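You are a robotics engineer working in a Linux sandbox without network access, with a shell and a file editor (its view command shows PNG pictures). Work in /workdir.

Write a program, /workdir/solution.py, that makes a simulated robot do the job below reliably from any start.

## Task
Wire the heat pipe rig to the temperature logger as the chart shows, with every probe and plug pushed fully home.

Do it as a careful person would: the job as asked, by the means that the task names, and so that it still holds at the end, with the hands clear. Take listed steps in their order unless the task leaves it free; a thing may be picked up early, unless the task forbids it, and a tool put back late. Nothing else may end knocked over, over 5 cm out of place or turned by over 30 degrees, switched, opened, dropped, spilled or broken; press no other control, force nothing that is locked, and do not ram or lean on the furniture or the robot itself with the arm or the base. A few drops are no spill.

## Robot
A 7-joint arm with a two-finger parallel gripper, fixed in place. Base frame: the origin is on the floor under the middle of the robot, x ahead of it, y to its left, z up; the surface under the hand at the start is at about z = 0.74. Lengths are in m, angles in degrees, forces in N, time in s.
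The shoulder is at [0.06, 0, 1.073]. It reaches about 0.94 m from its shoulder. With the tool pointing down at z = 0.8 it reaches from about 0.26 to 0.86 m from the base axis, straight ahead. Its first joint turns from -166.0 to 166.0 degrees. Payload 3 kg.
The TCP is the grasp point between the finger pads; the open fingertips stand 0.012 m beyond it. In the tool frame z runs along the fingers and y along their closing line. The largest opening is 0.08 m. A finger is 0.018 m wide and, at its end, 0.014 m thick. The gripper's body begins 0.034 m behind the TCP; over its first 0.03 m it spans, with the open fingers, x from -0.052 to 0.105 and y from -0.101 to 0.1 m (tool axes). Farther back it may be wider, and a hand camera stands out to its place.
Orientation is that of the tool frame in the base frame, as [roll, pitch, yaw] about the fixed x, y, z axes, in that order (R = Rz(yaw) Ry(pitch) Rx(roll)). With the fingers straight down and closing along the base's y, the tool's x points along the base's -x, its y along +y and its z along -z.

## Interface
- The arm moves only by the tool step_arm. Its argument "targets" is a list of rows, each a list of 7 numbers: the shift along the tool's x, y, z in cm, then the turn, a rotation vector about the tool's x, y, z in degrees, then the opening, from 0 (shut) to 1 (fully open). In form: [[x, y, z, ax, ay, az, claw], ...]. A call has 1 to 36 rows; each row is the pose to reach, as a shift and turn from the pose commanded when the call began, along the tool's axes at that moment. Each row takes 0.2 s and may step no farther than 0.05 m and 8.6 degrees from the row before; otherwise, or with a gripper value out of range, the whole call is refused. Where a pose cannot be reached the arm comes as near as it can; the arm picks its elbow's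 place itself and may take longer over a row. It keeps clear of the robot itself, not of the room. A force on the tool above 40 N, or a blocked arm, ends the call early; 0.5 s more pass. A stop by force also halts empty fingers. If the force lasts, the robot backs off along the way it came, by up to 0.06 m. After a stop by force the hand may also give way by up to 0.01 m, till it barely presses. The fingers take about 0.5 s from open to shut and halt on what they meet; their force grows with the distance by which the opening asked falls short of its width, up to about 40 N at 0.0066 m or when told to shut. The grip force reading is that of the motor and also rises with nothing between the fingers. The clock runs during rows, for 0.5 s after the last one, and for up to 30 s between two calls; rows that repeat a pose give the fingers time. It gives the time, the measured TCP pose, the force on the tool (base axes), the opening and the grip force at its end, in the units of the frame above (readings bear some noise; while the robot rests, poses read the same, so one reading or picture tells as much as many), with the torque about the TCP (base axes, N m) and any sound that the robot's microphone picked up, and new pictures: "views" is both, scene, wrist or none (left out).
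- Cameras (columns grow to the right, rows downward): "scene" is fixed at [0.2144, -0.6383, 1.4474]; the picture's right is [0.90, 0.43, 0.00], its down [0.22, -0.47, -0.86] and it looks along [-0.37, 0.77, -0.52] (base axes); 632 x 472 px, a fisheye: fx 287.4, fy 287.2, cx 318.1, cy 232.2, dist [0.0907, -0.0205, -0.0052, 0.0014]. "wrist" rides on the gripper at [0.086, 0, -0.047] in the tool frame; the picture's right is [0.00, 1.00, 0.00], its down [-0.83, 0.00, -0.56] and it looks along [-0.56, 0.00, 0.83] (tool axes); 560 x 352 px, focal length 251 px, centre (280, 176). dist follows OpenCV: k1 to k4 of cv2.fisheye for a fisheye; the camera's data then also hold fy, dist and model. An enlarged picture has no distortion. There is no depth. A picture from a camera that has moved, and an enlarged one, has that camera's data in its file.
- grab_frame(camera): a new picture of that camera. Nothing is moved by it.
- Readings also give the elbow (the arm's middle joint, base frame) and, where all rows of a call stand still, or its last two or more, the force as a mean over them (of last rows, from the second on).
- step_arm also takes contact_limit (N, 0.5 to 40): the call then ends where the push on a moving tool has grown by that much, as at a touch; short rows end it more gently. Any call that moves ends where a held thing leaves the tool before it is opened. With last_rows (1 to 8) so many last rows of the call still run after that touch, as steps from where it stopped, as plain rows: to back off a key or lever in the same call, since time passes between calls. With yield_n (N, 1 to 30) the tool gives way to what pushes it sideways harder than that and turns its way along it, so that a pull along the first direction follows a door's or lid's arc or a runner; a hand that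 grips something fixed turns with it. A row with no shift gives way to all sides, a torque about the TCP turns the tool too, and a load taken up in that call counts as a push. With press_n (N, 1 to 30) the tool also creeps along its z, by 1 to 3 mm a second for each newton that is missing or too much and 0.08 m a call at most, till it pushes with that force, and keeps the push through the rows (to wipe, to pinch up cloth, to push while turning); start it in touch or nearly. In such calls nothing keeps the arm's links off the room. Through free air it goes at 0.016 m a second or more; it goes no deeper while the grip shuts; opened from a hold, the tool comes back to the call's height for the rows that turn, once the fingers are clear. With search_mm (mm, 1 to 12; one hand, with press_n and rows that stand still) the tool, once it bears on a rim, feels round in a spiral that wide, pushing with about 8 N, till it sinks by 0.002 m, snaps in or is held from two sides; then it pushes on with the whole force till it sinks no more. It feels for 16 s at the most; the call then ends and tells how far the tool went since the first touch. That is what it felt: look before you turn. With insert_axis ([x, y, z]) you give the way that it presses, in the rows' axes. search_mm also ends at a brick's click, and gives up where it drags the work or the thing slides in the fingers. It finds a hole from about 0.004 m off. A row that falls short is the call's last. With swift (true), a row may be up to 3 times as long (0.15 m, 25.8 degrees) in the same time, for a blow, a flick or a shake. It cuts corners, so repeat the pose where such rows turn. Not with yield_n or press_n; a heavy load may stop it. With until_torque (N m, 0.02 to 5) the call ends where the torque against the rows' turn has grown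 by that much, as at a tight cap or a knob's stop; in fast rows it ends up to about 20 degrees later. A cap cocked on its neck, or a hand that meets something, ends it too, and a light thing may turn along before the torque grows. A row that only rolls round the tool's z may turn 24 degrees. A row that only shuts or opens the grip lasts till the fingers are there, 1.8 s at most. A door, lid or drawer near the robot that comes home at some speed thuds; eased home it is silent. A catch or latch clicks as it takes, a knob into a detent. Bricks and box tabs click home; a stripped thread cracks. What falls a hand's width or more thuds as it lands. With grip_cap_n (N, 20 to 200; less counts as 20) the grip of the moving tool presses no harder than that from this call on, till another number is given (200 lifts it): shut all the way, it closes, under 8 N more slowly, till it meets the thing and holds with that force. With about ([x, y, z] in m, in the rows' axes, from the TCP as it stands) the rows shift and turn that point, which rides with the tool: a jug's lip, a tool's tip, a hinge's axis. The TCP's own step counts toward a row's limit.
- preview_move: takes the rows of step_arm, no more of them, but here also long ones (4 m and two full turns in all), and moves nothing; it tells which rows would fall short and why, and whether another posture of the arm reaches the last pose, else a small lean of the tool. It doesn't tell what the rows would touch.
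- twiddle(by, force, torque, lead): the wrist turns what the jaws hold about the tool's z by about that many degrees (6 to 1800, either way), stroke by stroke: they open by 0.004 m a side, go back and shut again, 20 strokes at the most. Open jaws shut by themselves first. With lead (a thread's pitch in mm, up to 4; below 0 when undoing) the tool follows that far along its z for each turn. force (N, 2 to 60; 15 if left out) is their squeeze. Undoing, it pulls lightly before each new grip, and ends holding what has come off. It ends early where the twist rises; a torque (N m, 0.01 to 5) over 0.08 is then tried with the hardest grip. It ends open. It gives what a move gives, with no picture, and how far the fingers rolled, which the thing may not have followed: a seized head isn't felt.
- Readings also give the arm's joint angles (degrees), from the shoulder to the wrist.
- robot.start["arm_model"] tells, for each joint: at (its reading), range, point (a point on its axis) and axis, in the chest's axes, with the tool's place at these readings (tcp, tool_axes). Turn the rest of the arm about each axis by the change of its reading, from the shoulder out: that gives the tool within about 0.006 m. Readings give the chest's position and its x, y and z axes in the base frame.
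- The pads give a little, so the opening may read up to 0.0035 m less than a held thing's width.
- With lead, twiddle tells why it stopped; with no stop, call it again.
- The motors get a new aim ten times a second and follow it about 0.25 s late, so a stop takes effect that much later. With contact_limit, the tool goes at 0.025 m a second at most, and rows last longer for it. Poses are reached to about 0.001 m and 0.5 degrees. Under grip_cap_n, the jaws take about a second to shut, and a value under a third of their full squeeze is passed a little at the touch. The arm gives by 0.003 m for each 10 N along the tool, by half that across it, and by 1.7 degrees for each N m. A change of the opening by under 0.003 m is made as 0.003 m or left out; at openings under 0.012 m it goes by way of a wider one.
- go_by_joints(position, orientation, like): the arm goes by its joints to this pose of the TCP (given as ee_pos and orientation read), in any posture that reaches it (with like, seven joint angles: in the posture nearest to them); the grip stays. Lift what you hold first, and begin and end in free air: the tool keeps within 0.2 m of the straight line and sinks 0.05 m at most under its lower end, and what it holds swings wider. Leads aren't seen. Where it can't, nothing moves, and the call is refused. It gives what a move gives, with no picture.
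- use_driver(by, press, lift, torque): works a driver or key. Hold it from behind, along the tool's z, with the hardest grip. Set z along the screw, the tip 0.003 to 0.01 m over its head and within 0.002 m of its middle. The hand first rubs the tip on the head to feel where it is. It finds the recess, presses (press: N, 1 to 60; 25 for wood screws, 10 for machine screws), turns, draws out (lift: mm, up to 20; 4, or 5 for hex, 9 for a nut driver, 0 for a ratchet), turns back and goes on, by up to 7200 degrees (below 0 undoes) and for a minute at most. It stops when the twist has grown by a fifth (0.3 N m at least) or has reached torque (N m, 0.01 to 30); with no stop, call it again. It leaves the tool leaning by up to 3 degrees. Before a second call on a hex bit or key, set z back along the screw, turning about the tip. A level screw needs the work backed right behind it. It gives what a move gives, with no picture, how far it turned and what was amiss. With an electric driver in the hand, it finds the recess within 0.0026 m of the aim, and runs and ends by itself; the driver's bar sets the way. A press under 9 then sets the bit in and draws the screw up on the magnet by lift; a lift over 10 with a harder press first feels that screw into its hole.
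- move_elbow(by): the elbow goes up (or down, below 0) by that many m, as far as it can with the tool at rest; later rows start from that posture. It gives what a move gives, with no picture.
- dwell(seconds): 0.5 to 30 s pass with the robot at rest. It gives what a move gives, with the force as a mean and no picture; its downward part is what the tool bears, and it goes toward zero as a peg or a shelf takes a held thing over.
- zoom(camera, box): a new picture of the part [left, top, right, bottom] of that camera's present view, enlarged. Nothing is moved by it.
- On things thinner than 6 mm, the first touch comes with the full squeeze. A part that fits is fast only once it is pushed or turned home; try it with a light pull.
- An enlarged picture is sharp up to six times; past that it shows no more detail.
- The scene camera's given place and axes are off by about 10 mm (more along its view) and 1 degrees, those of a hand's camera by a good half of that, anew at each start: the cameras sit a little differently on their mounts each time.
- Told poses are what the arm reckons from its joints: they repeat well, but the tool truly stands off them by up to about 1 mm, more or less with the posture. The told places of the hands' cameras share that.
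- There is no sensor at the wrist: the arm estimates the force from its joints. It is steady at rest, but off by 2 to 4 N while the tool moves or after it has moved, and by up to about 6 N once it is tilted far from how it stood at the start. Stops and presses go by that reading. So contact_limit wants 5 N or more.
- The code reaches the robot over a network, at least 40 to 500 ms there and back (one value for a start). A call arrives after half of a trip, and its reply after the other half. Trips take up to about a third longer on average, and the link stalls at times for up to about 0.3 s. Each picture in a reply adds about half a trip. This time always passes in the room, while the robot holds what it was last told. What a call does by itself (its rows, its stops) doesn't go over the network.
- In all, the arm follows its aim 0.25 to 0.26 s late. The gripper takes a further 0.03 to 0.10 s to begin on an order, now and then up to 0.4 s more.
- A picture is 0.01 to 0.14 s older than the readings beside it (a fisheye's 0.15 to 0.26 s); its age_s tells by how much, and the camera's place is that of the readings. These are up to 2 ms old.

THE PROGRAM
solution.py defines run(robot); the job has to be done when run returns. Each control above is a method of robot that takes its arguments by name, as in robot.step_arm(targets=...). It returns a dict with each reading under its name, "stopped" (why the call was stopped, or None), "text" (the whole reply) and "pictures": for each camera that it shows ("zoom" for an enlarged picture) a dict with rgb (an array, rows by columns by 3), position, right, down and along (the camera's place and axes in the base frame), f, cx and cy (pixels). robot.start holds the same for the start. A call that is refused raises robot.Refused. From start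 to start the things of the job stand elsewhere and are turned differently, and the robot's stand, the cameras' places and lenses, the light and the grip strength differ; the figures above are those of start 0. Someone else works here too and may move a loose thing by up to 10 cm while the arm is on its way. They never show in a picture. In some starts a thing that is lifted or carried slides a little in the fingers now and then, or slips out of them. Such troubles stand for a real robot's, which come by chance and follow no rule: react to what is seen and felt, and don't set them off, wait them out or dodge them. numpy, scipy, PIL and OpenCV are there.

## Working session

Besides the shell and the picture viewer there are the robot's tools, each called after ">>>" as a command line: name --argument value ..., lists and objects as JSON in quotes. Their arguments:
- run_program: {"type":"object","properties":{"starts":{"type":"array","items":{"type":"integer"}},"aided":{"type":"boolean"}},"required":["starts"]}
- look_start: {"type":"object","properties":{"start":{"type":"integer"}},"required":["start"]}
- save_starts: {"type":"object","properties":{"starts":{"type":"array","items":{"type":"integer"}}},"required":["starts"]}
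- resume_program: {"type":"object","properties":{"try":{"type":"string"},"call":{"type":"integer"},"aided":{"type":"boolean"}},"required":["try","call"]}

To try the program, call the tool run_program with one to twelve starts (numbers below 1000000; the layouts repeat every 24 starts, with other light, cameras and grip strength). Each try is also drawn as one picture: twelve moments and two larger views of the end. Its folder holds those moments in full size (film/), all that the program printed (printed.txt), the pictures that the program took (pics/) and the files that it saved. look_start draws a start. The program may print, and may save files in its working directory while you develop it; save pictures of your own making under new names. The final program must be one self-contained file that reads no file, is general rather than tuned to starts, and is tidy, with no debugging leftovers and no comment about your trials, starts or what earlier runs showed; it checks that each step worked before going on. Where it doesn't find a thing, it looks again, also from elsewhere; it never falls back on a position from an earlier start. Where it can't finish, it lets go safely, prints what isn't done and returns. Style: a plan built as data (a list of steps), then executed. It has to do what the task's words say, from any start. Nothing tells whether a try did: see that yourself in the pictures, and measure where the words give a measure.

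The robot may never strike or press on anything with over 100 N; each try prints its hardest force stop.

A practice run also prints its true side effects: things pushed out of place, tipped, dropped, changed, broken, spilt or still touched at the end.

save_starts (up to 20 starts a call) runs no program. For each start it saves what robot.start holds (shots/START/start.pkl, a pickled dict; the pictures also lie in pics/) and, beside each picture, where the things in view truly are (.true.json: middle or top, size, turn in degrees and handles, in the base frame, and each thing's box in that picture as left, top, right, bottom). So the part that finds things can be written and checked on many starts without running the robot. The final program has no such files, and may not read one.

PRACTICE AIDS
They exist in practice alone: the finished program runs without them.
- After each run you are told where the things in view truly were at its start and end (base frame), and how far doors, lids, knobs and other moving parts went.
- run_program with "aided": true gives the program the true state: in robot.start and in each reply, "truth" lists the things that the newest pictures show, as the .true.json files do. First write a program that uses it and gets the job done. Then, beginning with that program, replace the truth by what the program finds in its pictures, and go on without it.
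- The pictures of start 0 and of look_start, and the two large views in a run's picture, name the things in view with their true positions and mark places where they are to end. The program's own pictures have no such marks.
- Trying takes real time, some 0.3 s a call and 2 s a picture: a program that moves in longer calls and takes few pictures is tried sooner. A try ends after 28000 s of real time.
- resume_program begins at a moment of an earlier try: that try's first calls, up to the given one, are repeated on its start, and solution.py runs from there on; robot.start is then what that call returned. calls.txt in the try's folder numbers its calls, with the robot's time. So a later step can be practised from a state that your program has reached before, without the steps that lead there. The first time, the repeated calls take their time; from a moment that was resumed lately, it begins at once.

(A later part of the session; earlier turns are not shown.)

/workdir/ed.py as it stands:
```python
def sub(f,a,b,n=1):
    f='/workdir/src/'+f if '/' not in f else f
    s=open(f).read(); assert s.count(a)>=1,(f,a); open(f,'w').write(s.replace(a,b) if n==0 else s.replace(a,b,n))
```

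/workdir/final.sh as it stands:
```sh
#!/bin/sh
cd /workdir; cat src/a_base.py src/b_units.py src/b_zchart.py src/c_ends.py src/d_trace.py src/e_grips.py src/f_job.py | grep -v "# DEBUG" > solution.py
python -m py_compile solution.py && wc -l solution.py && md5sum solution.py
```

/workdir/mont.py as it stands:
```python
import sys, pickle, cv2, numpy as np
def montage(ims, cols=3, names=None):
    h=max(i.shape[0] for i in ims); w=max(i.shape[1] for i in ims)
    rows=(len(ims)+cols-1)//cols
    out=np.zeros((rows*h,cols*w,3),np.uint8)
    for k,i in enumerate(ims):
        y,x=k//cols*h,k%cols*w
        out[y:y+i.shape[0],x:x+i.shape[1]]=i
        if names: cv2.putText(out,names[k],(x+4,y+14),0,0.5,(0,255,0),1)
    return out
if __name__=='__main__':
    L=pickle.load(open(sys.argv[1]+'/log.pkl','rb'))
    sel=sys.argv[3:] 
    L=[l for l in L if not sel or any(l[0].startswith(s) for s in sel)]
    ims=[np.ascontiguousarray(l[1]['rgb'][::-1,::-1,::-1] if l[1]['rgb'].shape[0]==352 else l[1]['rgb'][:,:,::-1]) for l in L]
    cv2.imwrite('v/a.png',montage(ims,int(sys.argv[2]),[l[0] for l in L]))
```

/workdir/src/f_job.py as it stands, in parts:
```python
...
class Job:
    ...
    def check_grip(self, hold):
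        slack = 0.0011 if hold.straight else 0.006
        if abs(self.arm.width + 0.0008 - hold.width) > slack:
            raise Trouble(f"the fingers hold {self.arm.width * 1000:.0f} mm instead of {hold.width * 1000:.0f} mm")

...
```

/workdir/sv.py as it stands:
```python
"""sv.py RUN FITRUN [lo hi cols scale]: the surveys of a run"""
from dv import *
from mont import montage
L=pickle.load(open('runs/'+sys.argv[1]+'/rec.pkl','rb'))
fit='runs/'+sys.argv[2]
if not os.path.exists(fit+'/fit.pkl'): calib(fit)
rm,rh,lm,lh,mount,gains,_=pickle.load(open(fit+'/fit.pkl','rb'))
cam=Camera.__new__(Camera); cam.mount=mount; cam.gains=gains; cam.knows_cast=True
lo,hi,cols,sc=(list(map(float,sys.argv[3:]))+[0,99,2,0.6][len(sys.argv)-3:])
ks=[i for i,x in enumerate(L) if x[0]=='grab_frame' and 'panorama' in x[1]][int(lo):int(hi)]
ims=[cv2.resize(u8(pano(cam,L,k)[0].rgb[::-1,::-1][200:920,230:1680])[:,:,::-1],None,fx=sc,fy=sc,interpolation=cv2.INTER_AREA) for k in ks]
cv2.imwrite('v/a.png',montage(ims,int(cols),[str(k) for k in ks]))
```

```bash
cd /workdir && cat src/e_grips.py
```

```text
# ---------------------------------------------------------------- choosing grips and places

HAND_HULL = np.vstack([grid([-0.052], span(0.03, 0.015), [-0.04]),
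                       grid(span(0.03, 0.02) * 0.75, span(0.103, 0.0103), [-0.034, -0.064]),
                       grid([0.06, 0.105], span(0.06, 0.02), [-0.034, -0.064]),
                       grid([-0.009, 0.009], span(0.04, 0.01), [-0.012, 0.012])])
CAMERA_UNDERSIDE = np.vstack([grid([x], span(0.03, 0.01), [z])
                              for x, z in ((0.07, -0.034), (0.085, -0.042), (0.1, -0.05))])


@dataclass(frozen=True)
class Hold:
    """A way to hold an end. Only a straight hold leaves the pins free to go into a socket."""
    turn: float                 # of the end against the hand
    tilt: float
    back: float                 # of the TCP from the body's middle
    lift: float                 # of the TCP over the body's middle
    gap: float                  # under the fingers
    width: float
    play: float                 # between the open fingers and the body
    cost: float
    skew: float = 0.0           # of the hand against the end, till the fingers turn it square
    on_edge: bool = False       # whether the end turned out to stand on its narrow side

    @property
    def straight(self):
        return self.turn == 0 and not self.on_edge

    @property
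    def opening(self):
        return self.width + self.play + 0.0005 * abs(self.skew)

    def hand_pose(self, centre, heading, pitch=0.0):
        facing = heading - self.turn
        return pose(centre + body_axes([facing, pitch, 0]) @ [-self.back, 0, self.lift], facing, self.tilt + pitch)

    def pose_on(self, end):
        """The hand's pose for taking the end as it lies."""
        pitch = min(end.slant, MOST_TILT - self.tilt) if self.straight else 0.0
        return self.hand_pose(end.centre, end.heading + self.skew, pitch)

    def finger_prints(self, goal):
        """Points under the open fingers and under their way in."""
        aside = np.linspace(self.width / 2 + 0.002, self.opening / 2 + 0.014, 7)
        ahead = 0.012 * np.sin(np.radians(self.tilt)) + span(0.009, 0.003)
        model = grid(ahead, np.r_[-aside, aside], [-self.lift])
        return placed(goal[None, [0, 1, 3]], model)[0] + goal[2] * UP

    def camera_print(self, goal):
        """The points of the camera's underside that come down as low as an end's top."""
        points = goal[:3] + CAMERA_UNDERSIDE @ tool_axes(*goal[3:]).T
        return points[points[:, 2] < goal[2] - self.lift + BODY_HEIGHT / 2 + 0.002]


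def lift_for(tilt, gap):
    """The lift of a hold that has the fingers' lowest corner so far over the table."""
    return 0.012 * np.cos(np.radians(tilt)) + 0.009 * np.sin(np.radians(tilt)) + gap - BODY_HEIGHT / 2


CABLE_HOLDS = [Hold(turn, tilt, 0.0, lift_for(tilt, 0.005), 0.0, CABLE.width, 0.018, 0.0)
               for turn in (0, 180) for tilt in (RIG_TILT, 15)]


def holds_for(kind, straight_tilt):
    """The ways to hold such an end, the best first."""
    # Each choice with its cost.
    stances = ((0, straight_tilt), 0), ((0, LOGGER_TILT), 1), ((180, RIG_TILT), 3)
    backs = (0.0, 0), (0.005, 0.5)
    gaps = (0.0012, 0), (0.0052, 0.3)
    plays = (0.013, 0), (0.007, 0.5)
    across = []
    for choice in itertools.product(stances, backs, gaps, plays):
        ((turn, tilt), back, gap, play), costs = zip(*choice)
        across.append(Hold(turn, tilt, back + tilt / 4600, lift_for(tilt, gap), gap, kind.width, play, sum(costs)))
    lengthwise = [Hold(turn, tilt, kind.width / 2 + back, height, 0.005, BODY_LENGTH, 0.013, cost)
                  for turn in (90, -90)
                  for tilt, back, height, cost in ((23, 0.002, 0.0125, 3), (30, 0.004, 0.011, 3.5))]
    return across + lengthwise


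def drags_in(tried):
    return sum(hold in CABLE_HOLDS for hold in tried)


def usual_tilt(kind):
    return RIG_TILT if kind is PROBE else LOGGER_TILT


def cheapest(options):
    """Of (cost, choice) pairs, the choice that costs least; None if there is none."""
    return min(options, key=lambda option: option[0], default=(0, None))[1]


@dataclass(frozen=True)
class Wish:
    """What is asked of the place where an end is laid down."""
    pull: float = -0.06         # at least so far ahead, which draws its lead along
    away: float = 0.0           # at least so far from where it lay


@dataclass
class Bench:
    """The two units, and the ends that sit in their sockets."""
    rig: Unit
    logger: Unit
    seated: dict = field(default_factory=dict)

    @property
    def units(self):
        return [self.rig, self.logger]

    @property
    def table(self):
        return self.logger.middle[2] - SOCKET_HEIGHT

    @property
    def heading(self):
        return self.logger.heading

    def point(self, along, out, height=0.0):
        """From midway between the units, on the table: to the right, out in front, and up."""
        return self.logger.point(self.logger.local(self.rig.middle)[0] / 2 + along, out, height - SOCKET_HEIGHT)

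    def local(self, points):
        along, out = self.logger.local(points)
        along = along - self.logger.local(self.rig.middle)[0] / 2
        return along, np.where(along > 0, out, self.rig.local(points)[1])

    def home(self, socket):
        """An end as it sits when fully home in the socket."""
        unit = getattr(self, socket.unit)
        centre = unit.socket(socket.index) - BODY_LENGTH / 2 * direction(unit.heading)
        return lying(socket.kind, centre, unit.heading)

    def tilt_for(self, socket):
        """The least lean of the hand that lets the arm push an end home there."""
        home = self.home(socket)
        deepest = home.centre + give(home.centre, FIRM_PUSH * direction(home.heading))
        for tilt in np.arange(RIG_TILT if socket.unit == "rig" else LOGGER_TILT, MOST_TILT, 2):
            if spare_reach(holds_for(socket.kind, tilt)[0].hand_pose(deepest, home.heading)) > 0.002:
                return tilt
        return MOST_TILT

    def beside_units(self, points, margin):
        return np.all([np.abs(unit.local(points)[0]) > unit.extent[0] + margin for unit in self.units], 0)

    def on_table(self, points):
        along, out = self.local(points)
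        return (np.abs(along) < 0.65) & (out > 0.005 - 0.1 * self.beside_units(points, 0.02)) & (out < TABLE_DEPTH)

    def exposure(self, point):
        """How likely the cables of wired leads will come to lie there."""
        along, out = self.local(point)
        return ramp(abs(along + 0.04), 0.27, 0.2) * ramp(out, 0.25, 0.19)

    def room(self, goal):
        """How far the hand stays off the units' faces and the seated ends at this pose."""
        hull = goal[:3] + HAND_HULL @ tool_axes(*goal[3:]).T
        along, out = self.local(hull)
        for end in self.seated.values():
            beside = np.abs(along - self.local(end.centre)[0]) < end.kind.width / 2 + 0.008
            out = out - (BODY_LENGTH + BOOT_LENGTH) * (beside & (hull[:, 2] < end.centre[2] + 0.012))
        return np.min(out + 0.035 * self.beside_units(hull, 0.035))

    def admits(self, goal, margin=0.003):
        return spare_reach(goal) > 0.008 and wrist_allows(goal) and self.room(goal) > margin


class Scene:
    """The loose ends in a view, and what lies around them."""

    def __init__(self, bench, sight, least_score):
        self.bench, self.view, self.sight, self.ends = bench, sight.view, sight, []
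        for end in sight.matches(bench.table + BODY_HEIGHT / 2, self.may_lie_at):
            known = sum(other.kind is end.kind for other in [*self.ends, *bench.seated])
            if end.score > least_score and known < NUMBER_OF[end.kind] and not any(map(end.overlaps, self.ends)):
                self.ends.append(end)

    def may_lie_at(self, points):
        allowed = self.bench.on_table(points)
        for unit in self.bench.units:
            allowed &= ~unit.hides(points, self.view.position)
        for end in self.bench.seated.values():
            for part in (end.centre, end.boot):
                seeming = self.view.on_level(self.view.project(part), self.bench.table + BODY_HEIGHT / 2)
                allowed &= np.linalg.norm(points - seeming, axis=-1) > 0.014
        return allowed

    def of_kind(self, kind):
        return [end for end in self.ends if end.kind is kind]

    def cables_around(self, end):
        """A picture of the cables, less this end and the start of its own cable."""
        cables = 1 - self.sight.colours["steel"]
        body = CORNERS * [BODY_LENGTH / 2 + 0.001, end.kind.width / 2 + 0.001, BODY_HEIGHT / 2]
        stub = CORNERS * [0.015, 0.005, 0.003] - [BODY_LENGTH / 2 + BOOT_LENGTH + 0.012, 0, 0]
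        for part in (body, stub):
            corners = np.round(self.view.project(end.points(part))).astype(np.int32)
            cv2.fillConvexPoly(cables, cv2.convexHull(corners), 0)
        return cables

    def cover(self, cables, points):
        points = np.array(points)
        points[..., 2] = self.bench.table + 0.004
        return float(sample(cables, self.view.project(points), outside=0.1).mean())

    def neighbour_at(self, end, points, margin):
        """Another end that lies under any of the points, if only with its cable's raised start; or None."""
        for other in self.ends:
            if np.any(np.linalg.norm(other.centre - points, axis=1) < 0.065) and not other.overlaps(end):
                body = other.covers(points, 0.003 + margin, margin)
                pins_and_boot = other.covers(points, 0.011 + margin, margin - 0.004)
                stub = other.covers(points + 0.04 * direction(other.heading), 0.005,
                                    margin + (CABLE.width - other.kind.width) / 2)
                if np.any(body | pins_and_boot | stub & (end.kind is not CABLE)):
                    return other
        return None

    def in_the_way(self, end, hold, margin=0.001):
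        goal = hold.pose_on(end)
        return self.neighbour_at(end, np.vstack([hold.finger_prints(goal), hold.camera_print(goal)]), margin)

    def is_free(self, end):
        hold = self.best_hold(end, usual_tilt(end.kind))
        return hold is not None and self.in_the_way(end, hold) is None

    def best_hold(self, end, tilt, tried=()):
        """The hold that meets least on its way down, preferring those not tried yet; or None."""
        cables, options = self.cables_around(end), []
        for plain, skew in itertools.product(holds_for(end.kind, tilt), span(30, 5)):
            hold = replace(plain, skew=skew)
            goal = hold.pose_on(end)
            if self.bench.admits(goal):
                cover = self.cover(cables, hold.finger_prints(goal))
                cost = hold.cost + (skew / 9) ** 2 + 8 * bool(self.in_the_way(end, hold))
                cost += 6 * cover + 2 * (hold.gap < 0.004 and cover > 0.01)
                cost += sum(2.0 * (old.turn == hold.turn) + 1.0 * (replace(old, skew=0) == plain)
                            for old in tried if old not in CABLE_HOLDS)
                options.append((cost, hold))
        return cheapest(options)

    def free_place(self, end, hold, tilt, wish, anchors):
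        """The end as it would lie on a bare spot where a straight hold has room; or None."""
        bench, cables, options = self.bench, self.cables_around(end), []
        along, _ = bench.local(end.centre)
        side = np.sign(wrap(end.heading - bench.heading)) or 1
        for shift, out, turn in grid(span(0.15, 0.015), np.arange(0.16, TABLE_DEPTH - 0.07, 0.008), [90, 70]):
            laid = lying(end.kind, bench.point(along + shift, out, BODY_HEIGHT / 2), bench.heading + side * turn)
            way = laid.centre - end.centre
            gain = way @ direction(end.heading)
            if gain >= wish.pull and np.linalg.norm(way) >= wish.away and abs(along + shift) < 0.5:
                if all(np.linalg.norm(laid.boot - anchor.boot) < LEASH for anchor in anchors):
                    cost = 15 * (np.linalg.norm(way) + max(-gain, 0)) + 1.5 * bench.exposure(laid.centre)
                    options.append((cost, laid))
        best, straight = (np.inf, None), holds_for(end.kind, tilt)[0]
        for cost, laid in sorted(options, key=lambda option: option[0]):
            if cost > best[0]:
                break
            goal, regrip = (h.hand_pose(laid.centre, laid.heading) for h in (hold, straight))
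            prints = np.vstack([straight.finger_prints(regrip), hold.finger_prints(goal)])
            cost += 25 * self.cover(cables, laid.bed) + 6 * self.cover(cables, prints)
            taken = np.vstack([laid.bed, prints, straight.camera_print(regrip), hold.camera_print(goal)])
            cost += 10 * bool(self.neighbour_at(end, taken, 0.006))
            cost += 6 * bool(self.neighbour_at(end, trailing_cable(laid, end), 0.008))
            if cost < best[0] and bench.admits(goal) and bench.admits(regrip) and spare_reach(regrip) > 0.025:
                best = (cost, laid)
        return best[1]

    def cable_grip(self, end, tried):
        """(piece, hold, length of cable to the end) for the handiest piece of the end's cable; or None."""
        cables, options = self.cables_around(end), []
        pieces = cable_pieces(self.sight, end, self.bench.table + 0.003, CABLE_LENGTH - 0.06)
        misses = drags_in(tried) % 3
        for k, plain, skew in itertools.product(range(5, len(pieces)), CABLE_HOLDS, span(40, 20)):
            piece, hold = pieces[k], replace(plain, skew=skew)
            goal = hold.pose_on(piece)
            if self.bench.admits(goal) and not self.in_the_way(piece, hold, 0.003):
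                beside = plain.finger_prints(plain.hand_pose(piece.centre, piece.heading))
                cost = abs(k - 7 - 6 * misses) / 10 + abs(skew) / 30 + 40 * self.cover(cables, beside)
                options.append((cost, (piece, hold, 0.005 * k + 0.03)))
        return cheapest(options)

    def drag_goal(self, end, grip, length):
        """Where to take the hand from its grip on the cable, so that the end trails to a bare spot; or None."""
        bench, cables, options = self.bench, self.cables_around(end), []
        for heading, way in grid(np.arange(0, 360, 15), [0.06, 0.09, 0.12, 0.16]):
            goal = pose(grip[:3] + way * direction(heading), *grip[3:])
            along, out = bench.local(goal[:3])
            moved = np.linalg.norm((end.centre - goal[:3])[:2]) - length
            if 0.12 < out < TABLE_DEPTH - 0.05 and bench.admits(goal):
                toward = bearing(end.centre - goal[:3])
                trailed = lying(end.kind, end.centre - max(moved, 0) * direction(toward), toward)
                cost = 10 * way + 4 * abs(along) + 150 * max(0.05 - moved, 0) + 25 * self.cover(cables, trailed.bed)
                cost += 40 * max(0.14 - bench.local(trailed.centre)[1], 0)
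                cost += 4 * bool(self.neighbour_at(end, np.vstack([trailed.bed, goal[:3]]), 0.012))
                options.append((cost, goal))
        return cheapest(options)

    def far_end(self, end):
        """A stand-in for the unseen other end of this one's lead, where the cable is lost from sight."""
        last = cable_pieces(self.sight, end, self.bench.table + 0.003, CABLE_LENGTH - 0.03)[-1:] or [end]
        ahead = last[0].heading + 180
        return lying(end.kind, last[0].centre + (BODY_LENGTH / 2 + BOOT_LENGTH) * direction(ahead), ahead)


def trailing_cable(laid, end):
    """Points where the cable will fall when the end is laid there: straight back, or toward where it ran."""
    behind = np.arange(0.03, 0.2, 0.01)[:, None]
    former = end.centre - 0.25 * direction(end.heading)
    headings = laid.heading, bearing(laid.centre - former)
    return np.vstack([laid.centre - behind * direction(heading) for heading in headings])
```

```bash
cd /workdir && python sv.py 049_start99 049_start99 0 30 4 0.33
```

```text
(no output)
```

View /workdir/v/a.png

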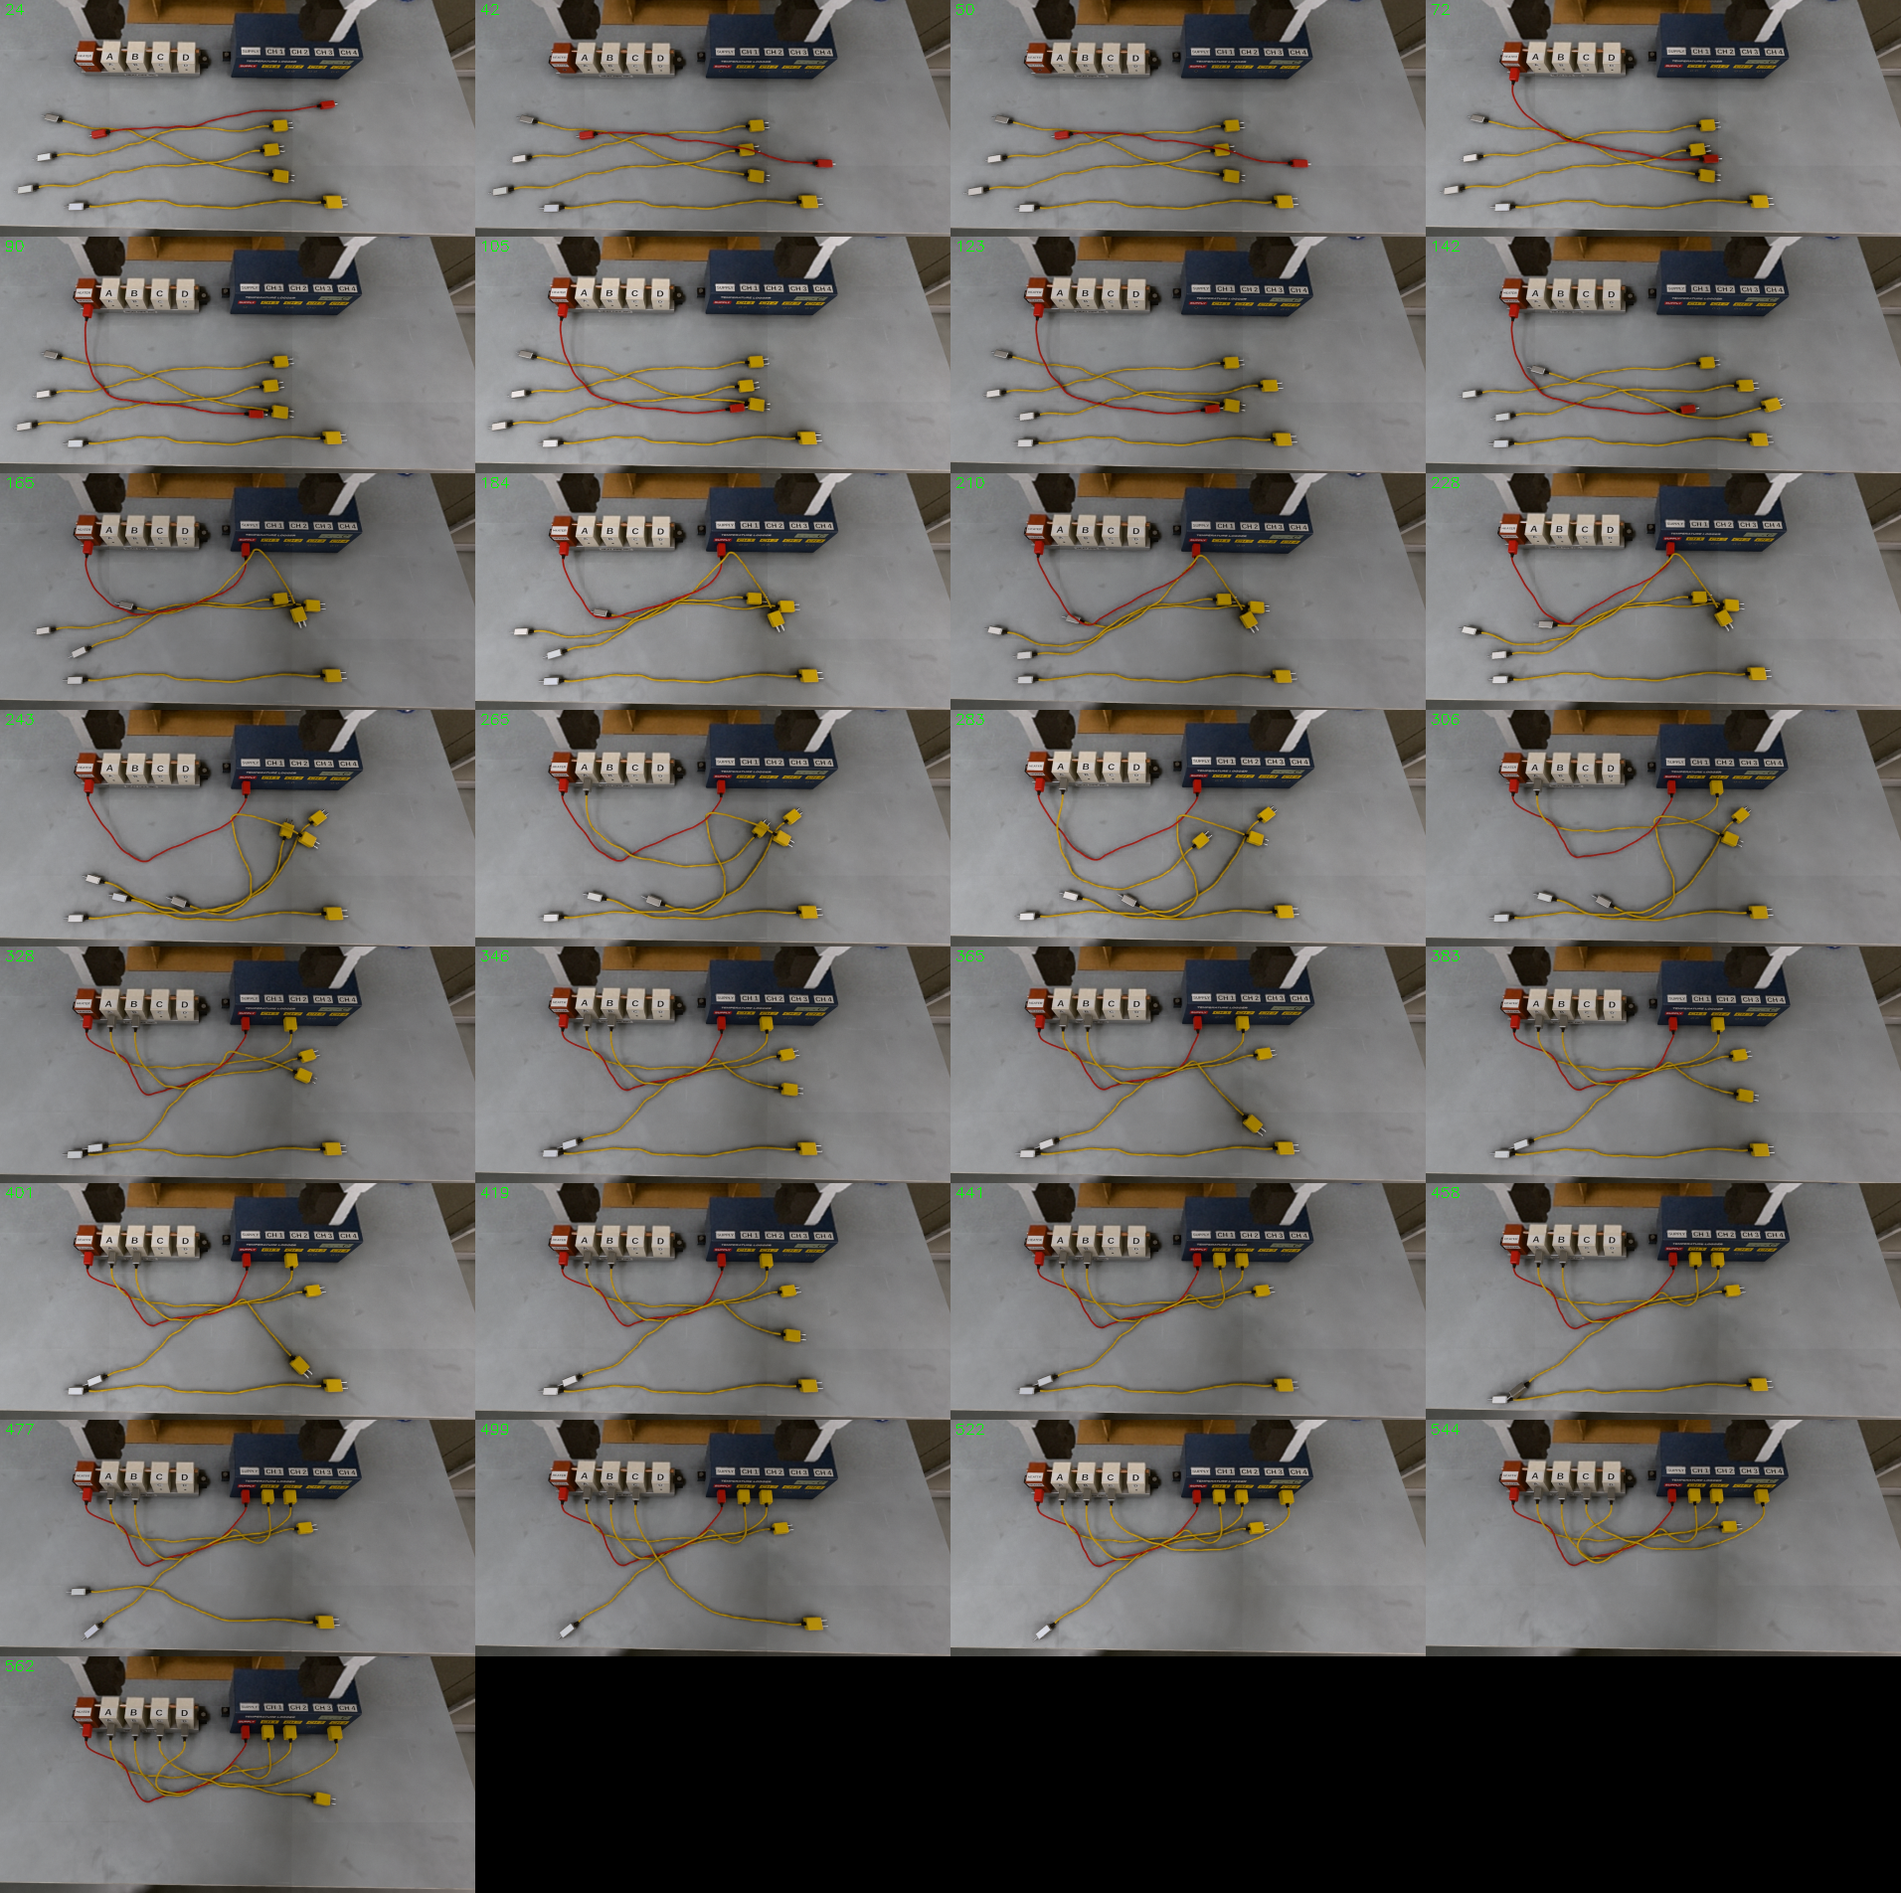

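```bash
cd /workdir && python - <<'E'
from ed import sub
sub('f_job.py','''f"the fingers hold {self.arm.width * 1000:.0f} mm instead of {hold.width * 1000:.0f} mm"''','''f"the fingers hold {self.arm.width * 1000:.1f} mm instead of {hold.width * 1000:.0f} mm"''')
E
./build.sh && python -c "import solution" && cp -r src src_v050
```

```text
1817 solution.py
```

>>> run_program --starts '[100,102,104,105,107,108]'

```text
start 100: the program ran to its end; ended at 607 s after 400 calls; force stops 0; side effects: none; picture: runs/051_start100/film.png
truly, at the start (base frame, m): heater lead middle [0.653, 0.313, 0.743]; red plug middle [0.466, 0.493, 0.748], turned 46.0 degrees; red plug middle [0.84, 0.132, 0.748], turned -134.0 degrees; thermocouple lead middle [0.665, 0.182, 0.743]; steel probe middle [0.49, 0.377, 0.748], turned 42.0 degrees; yellow plug middle [0.84, -0.013, 0.748], turned -138.0 degrees; thermocouple lead middle [0.529, 0.269, 0.743]; steel probe middle [0.378, 0.483, 0.748], turned 35.0 degrees; yellow plug middle [0.681, 0.055, 0.748], turned -145.0 degrees; thermocouple lead middle [0.542, 0.152, 0.743]; steel probe middle [0.361, 0.341, 0.748], turned 44.0 degrees; yellow plug middle [0.724, -0.037, 0.748], turned -136.0 degrees; thermocouple lead middle [0.567, 0.062, 0.743]; steel probe middle [0.388, 0.254, 0.748], turned 43.0 degrees; yellow plug middle [0.746, -0.129, 0.748], turned -137.0 degrees
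truly, at the end (base frame, m): heater lead middle [0.549, 0.3, 0.758]; red plug middle [0.491, 0.498, 0.782], turned -45.0 degrees; red plug middle [0.742, 0.248, 0.782], turned -45.0 degrees; thermocouple lead middle [0.617, 0.264, 0.757]; steel probe middle [0.532, 0.461, 0.782], turned -45.0 degrees; yellow plug middle [0.815, 0.178, 0.782], turned -45.0 degrees; thermocouple lead middle [0.597, 0.247, 0.755]; steel probe middle [0.57, 0.422, 0.782], turned -45.0 degrees; yellow plug middle [0.779, 0.214, 0.782], turned -45.0 degrees; thermocouple lead middle [0.684, 0.183, 0.764]; steel probe middle [0.609, 0.383, 0.782], turned -45.0 degrees; yellow plug middle [0.885, 0.108, 0.782], turned -45.0 degrees; thermocouple lead middle [0.665, 0.157, 0.759]; steel probe middle [0.648, 0.345, 0.782], turned -45.0 degrees; yellow plug middle [0.85, 0.143, 0.782], turned -45.0 degrees
The chart reads: HEATER to SUPPLY, A to CH 2, B to CH 1, C to CH 4, D to CH 3
[t90 p0.0]moved r ; [t-90 p0.0]moved r ; [t90 p0.0]moved s ; A; [t-90 p0.0]moved y ; Trying again: the arm was held up (stopped in row 5: the held thing left the tool; the commanded pose is now the measured one).
[t-90 p0.0]moved y ; CH 2; B; -> 2.8 16 S [t-90 p0.0]moved y ; CH 1; -> -2.8 18 S HEATER; SUPPLY; -> -2.0 18 S C; -> 1.3 17 S CH 4; D; -> 0.9 16 S CH 3; 
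All five leads are wired.

start 102: the program ran to its end; ended at 615 s after 350 calls; force stops 0; side effects: none; picture: runs/051_start102/film.png
truly, at the start (base frame, m): heater lead middle [0.716, -0.228, 0.743]; red plug middle [0.691, 0.03, 0.748], turned 5.0 degrees; red plug middle [0.74, -0.487, 0.748], turned -175.0 degrees; thermocouple lead middle [0.644, -0.136, 0.743]; steel probe middle [0.643, 0.126, 0.748], turned 0.0 degrees; yellow plug middle [0.645, -0.398, 0.748], turned -180.0 degrees; thermocouple lead middle [0.583, -0.181, 0.743]; steel probe middle [0.58, 0.081, 0.748], turned 1.0 degrees; yellow plug middle [0.586, -0.443, 0.748], turned -179.0 degrees; thermocouple lead middle [0.544, -0.255, 0.743]; steel probe middle [0.532, 0.006, 0.748], turned 3.0 degrees; yellow plug middle [0.556, -0.517, 0.748], turned -177.0 degrees; thermocouple lead middle [0.496, -0.114, 0.743]; steel probe middle [0.494, 0.148, 0.748], turned 0.0 degrees; yellow plug middle [0.499, -0.376, 0.748], turned -179.0 degrees
truly, at the end (base frame, m): heater lead middle [0.651, -0.07, 0.755]; red plug middle [0.75, 0.105, 0.782], turned -90.0 degrees; red plug middle [0.749, -0.25, 0.781], turned -91.0 degrees; thermocouple lead middle [0.637, -0.147, 0.757]; steel probe middle [0.752, -0.005, 0.782], turned -90.0 degrees; yellow plug middle [0.752, -0.3, 0.782], turned -90.0 degrees; thermocouple lead middle [0.669, -0.15, 0.762]; steel probe middle [0.752, 0.05, 0.782], turned -90.0 degrees; yellow plug middle [0.752, -0.35, 0.782], turned -90.0 degrees; thermocouple lead middle [0.662, -0.255, 0.765]; steel probe middle [0.752, -0.06, 0.782], turned -90.0 degrees; yellow plug middle [0.752, -0.45, 0.782], turned -90.0 degrees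; thermocouple lead middle [0.63, -0.259, 0.758]; steel probe middle [0.752, -0.115, 0.782], turned -90.0 degrees; yellow plug middle [0.752, -0.4, 0.782], turned -90.0 degrees
The chart reads: HEATER to SUPPLY, A to CH 2, B to CH 1, C to CH 4, D to CH 3
[t90 p0.0]moved r ; [t-90 p0.0]moved r ; HEATER; SUPPLY; -> -1.2 21 S A; -> 0.4 18 S CH 2; [t90 p0.0]moved s ; B; [t-90 p0.0]moved y ; CH 1; C; CH 4; D; CH 3; 
All five leads are wired.

start 104: the program ran to its end; ended at 550 s after 342 calls; force stops 0; side effects: none; picture: runs/051_start104/film.png
truly, at the start (base frame, m): heater lead middle [0.566, 0.401, 0.743]; red plug middle [0.382, 0.585, 0.748], turned 46.0 degrees; red plug middle [0.734, 0.204, 0.748], turned -143.0 degrees; thermocouple lead middle [0.603, 0.225, 0.743]; steel probe middle [0.413, 0.405, 0.748], turned 47.0 degrees; yellow plug middle [0.794, 0.046, 0.748], turned -133.0 degrees; thermocouple lead middle [0.656, 0.242, 0.743]; steel probe middle [0.485, 0.44, 0.748], turned 39.0 degrees; yellow plug middle [0.843, 0.057, 0.748], turned -137.0 degrees; thermocouple lead middle [0.575, 0.156, 0.743]; steel probe middle [0.382, 0.333, 0.748], turned 47.0 degrees; yellow plug middle [0.767, -0.022, 0.748], turned -133.0 degrees; thermocouple lead middle [0.496, 0.123, 0.743]; steel probe middle [0.322, 0.319, 0.748], turned 42.0 degrees; yellow plug middle [0.67, -0.073, 0.748], turned -138.0 degrees
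truly, at the end (base frame, m): heater lead middle [0.511, 0.34, 0.757]; red plug middle [0.456, 0.533, 0.782], turned -44.0 degrees; red plug middle [0.707, 0.283, 0.782], turned -45.0 degrees; thermocouple lead middle [0.581, 0.299, 0.757]; steel probe middle [0.496, 0.496, 0.782], turned -45.0 degrees; yellow plug middle [0.779, 0.214, 0.782], turned -45.0 degrees; thermocouple lead middle [0.558, 0.271, 0.756]; steel probe middle [0.535, 0.457, 0.782], turned -45.0 degrees; yellow plug middle [0.744, 0.249, 0.782], turned -45.0 degrees; thermocouple lead middle [0.649, 0.217, 0.764]; steel probe middle [0.574, 0.418, 0.782], turned -45.0 degrees; yellow plug middle [0.85, 0.143, 0.782], turned -45.0 degrees; thermocouple lead middle [0.629, 0.192, 0.758]; steel probe middle [0.613, 0.38, 0.782], turned -45.0 degrees; yellow plug middle [0.815, 0.178, 0.782], turned -45.0 degrees
The chart reads: HEATER to SUPPLY, A to CH 2, B to CH 1, C to CH 4, D to CH 3
[t-90 p0.0]moved y ; [t90 p0.0]moved s ; [t-90 p0.0]moved r ; [t90 p0.0]moved r ; A; CH 2; HEATER; SUPPLY; B; CH 1; -> -1.1 19 S C; CH 4; -> -0.4 18 S D; CH 3; 
All five leads are wired.

start 105: the program ran to its end; ended at 595 s after 378 calls; force stops 0; side effects: none; picture: runs/051_start105/film.png
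truly, at the start (base frame, m): heater lead middle [0.703, -0.172, 0.743]; red plug middle [0.72, 0.085, 0.748], turned -14.0 degrees; red plug middle [0.688, -0.43, 0.748], turned 171.0 degrees; thermocouple lead middle [0.718, -0.239, 0.743]; steel probe middle [0.734, 0.022, 0.748], turned -7.0 degrees; yellow plug middle [0.704, -0.501, 0.748], turned 170.0 degrees; thermocouple lead middle [0.676, -0.098, 0.744]; steel probe middle [0.623, 0.159, 0.748], turned 12.0 degrees; yellow plug middle [0.744, -0.35, 0.748], turned -160.0 degrees; thermocouple lead middle [0.546, -0.162, 0.743]; steel probe middle [0.542, 0.1, 0.748], turned 1.0 degrees; yellow plug middle [0.55, -0.424, 0.748], turned -179.0 degrees; thermocouple lead middle [0.469, -0.211, 0.743]; steel probe middle [0.475, 0.05, 0.748], turned -1.0 degrees; yellow plug middle [0.464, -0.473, 0.748], turned 179.0 degrees
truly, at the end (base frame, m): heater lead middle [0.662, -0.076, 0.755]; red plug middle [0.75, 0.105, 0.782], turned -90.0 degrees; red plug middle [0.75, -0.25, 0.782], turned -90.0 degrees; thermocouple lead middle [0.655, -0.181, 0.756]; steel probe middle [0.752, -0.005, 0.782], turned -90.0 degrees; yellow plug middle [0.752, -0.3, 0.782], turned -90.0 degrees; thermocouple lead middle [0.671, -0.144, 0.758]; steel probe middle [0.752, 0.05, 0.782], turned -90.0 degrees; yellow plug middle [0.752, -0.35, 0.782], turned -90.0 degrees; thermocouple lead middle [0.663, -0.256, 0.764]; steel probe middle [0.752, -0.06, 0.782], turned -90.0 degrees; yellow plug middle [0.752, -0.45, 0.782], turned -90.0 degrees; thermocouple lead middle [0.631, -0.26, 0.758]; steel probe middle [0.752, -0.115, 0.782], turned -90.0 degrees; yellow plug middle [0.752, -0.4, 0.782], turned -90.0 degrees
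The chart reads: HEATER to SUPPLY, A to CH 2, B to CH 1, C to CH 4, D to CH 3
[t-90 p0.0]moved r ; [t-90 p0.0]moved y ; [t90 p0.0]moved r ; [t90 p0.0]moved s ; moved y ; margins [170.  51.  19.  19.]; A; [t-90 p0.0]moved y ; CH 2; HEATER; SUPPLY; B; -> 1.2 17 S CH 1; -> 0.6 16 S C; -> 0.5 19 S CH 4; D; CH 3; 
All five leads are wired.

start 107: the program ran to its end; ended at 570 s after 348 calls; force stops 0; side effects: none; picture: runs/051_start107/film.png
truly, at the start (base frame, m): heater lead middle [0.287, 0.605, 0.743]; red plug middle [0.029, 0.637, 0.748], turned 83.0 degrees; red plug middle [0.544, 0.574, 0.748], turned -97.0 degrees; thermocouple lead middle [0.382, 0.637, 0.743]; steel probe middle [0.12, 0.636, 0.748], turned 90.0 degrees; yellow plug middle [0.644, 0.639, 0.748], turned -90.0 degrees; thermocouple lead middle [0.232, 0.505, 0.743]; steel probe middle [-0.029, 0.522, 0.748], turned 86.0 degrees; yellow plug middle [0.494, 0.489, 0.748], turned -94.0 degrees; thermocouple lead middle [0.287, 0.44, 0.743]; steel probe middle [0.025, 0.445, 0.748], turned 89.0 degrees; yellow plug middle [0.548, 0.434, 0.748], turned -91.0 degrees; thermocouple lead middle [0.197, 0.367, 0.743]; steel probe middle [-0.065, 0.369, 0.748], turned 89.0 degrees; yellow plug middle [0.459, 0.364, 0.748], turned -91.0 degrees
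truly, at the end (base frame, m): heater lead middle [0.17, 0.552, 0.756]; red plug middle [-0.005, 0.65, 0.782], turned 0.0 degrees; red plug middle [0.35, 0.65, 0.782], turned 0.0 degrees; thermocouple lead middle [0.25, 0.569, 0.763]; steel probe middle [0.05, 0.652, 0.782], turned 0.0 degrees; yellow plug middle [0.45, 0.652, 0.782], turned 0.0 degrees; thermocouple lead middle [0.253, 0.536, 0.757]; steel probe middle [0.105, 0.652, 0.782], turned 0.0 degrees; yellow plug middle [0.4, 0.652, 0.782], turned 0.0 degrees; thermocouple lead middle [0.355, 0.562, 0.766]; steel probe middle [0.16, 0.652, 0.782], turned 0.0 degrees; yellow plug middle [0.55, 0.652, 0.782], turned 0.0 degrees; thermocouple lead middle [0.359, 0.531, 0.759]; steel probe middle [0.215, 0.652, 0.782], turned 0.0 degrees; yellow plug middle [0.5, 0.652, 0.782], turned 0.0 degrees
The chart reads: HEATER to SUPPLY, A to CH 2, B to CH 1, C to CH 4, D to CH 3
neighbour [t90 p0.0]moved r 0.04; [t90 p0.0]moved s ; [t-90 p0.0]moved y ; HEATER; SUPPLY; -> 0.3 15 S A; [t-90 p0.0]moved y ; CH 2; -> -0.4 16 S B; -> 3.9 25  -> 3.8 25  -> 1.1 17  -> -0.2 23 S CH 1; -> 0.3 20 S C; CH 4; D; -> -0.1 17 S CH 3; 
All five leads are wired.

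start 108: the program ran to its end; ended at 597 s after 352 calls; force stops 0; side effects: none; picture: runs/051_start108/film.png
truly, at the start (base frame, m): heater lead middle [0.62, -0.204, 0.744]; red plug middle [0.597, 0.054, 0.748], turned 1.0 degrees; red plug middle [0.633, -0.462, 0.748], turned -177.0 degrees; thermocouple lead middle [0.59, -0.16, 0.743]; steel probe middle [0.647, 0.096, 0.748], turned -8.0 degrees; yellow plug middle [0.533, -0.415, 0.748], turned 169.0 degrees; thermocouple lead middle [0.583, -0.355, 0.744]; steel probe middle [0.557, -0.097, 0.748], turned -1.0 degrees; yellow plug middle [0.596, -0.615, 0.748], turned -177.0 degrees; thermocouple lead middle [0.5, -0.265, 0.743]; steel probe middle [0.532, -0.005, 0.748], turned -7.0 degrees; yellow plug middle [0.467, -0.525, 0.748], turned 173.0 degrees; thermocouple lead middle [0.393, -0.295, 0.743]; steel probe middle [0.4, -0.033, 0.748], turned -2.0 degrees; yellow plug middle [0.385, -0.557, 0.748], turned 178.0 degrees
truly, at the end (base frame, m): heater lead middle [0.549, -0.17, 0.761]; red plug middle [0.65, 0.005, 0.782], turned -90.0 degrees; red plug middle [0.65, -0.35, 0.782], turned -90.0 degrees; thermocouple lead middle [0.538, -0.246, 0.755]; steel probe middle [0.652, -0.105, 0.782], turned -90.0 degrees; yellow plug middle [0.652, -0.4, 0.782], turned -90.0 degrees; thermocouple lead middle [0.573, -0.25, 0.756]; steel probe middle [0.652, -0.05, 0.782], turned -90.0 degrees; yellow plug middle [0.652, -0.45, 0.782], turned -90.0 degrees; thermocouple lead middle [0.563, -0.355, 0.762]; steel probe middle [0.652, -0.16, 0.782], turned -89.0 degrees; yellow plug middle [0.652, -0.55, 0.782], turned -90.0 degrees; thermocouple lead middle [0.531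, -0.359, 0.758]; steel probe middle [0.652, -0.215, 0.782], turned -90.0 degrees; yellow plug middle [0.652, -0.5, 0.782], turned -90.0 degrees
The chart reads: HEATER to SUPPLY, A to CH 2, B to CH 1, C to CH 4, D to CH 3
[t-90 p0.0]moved y ; [t90 p0.0]moved r ; [t-90 p0.0]moved r ; [t90 p0.0]moved s ; A; CH 2; -> -0.7 19 S B; CH 1; C; CH 4; HEATER; SUPPLY; -> -1.4 21 S D; CH 3; -> -0.7 21 S 
All five leads are wired.
```

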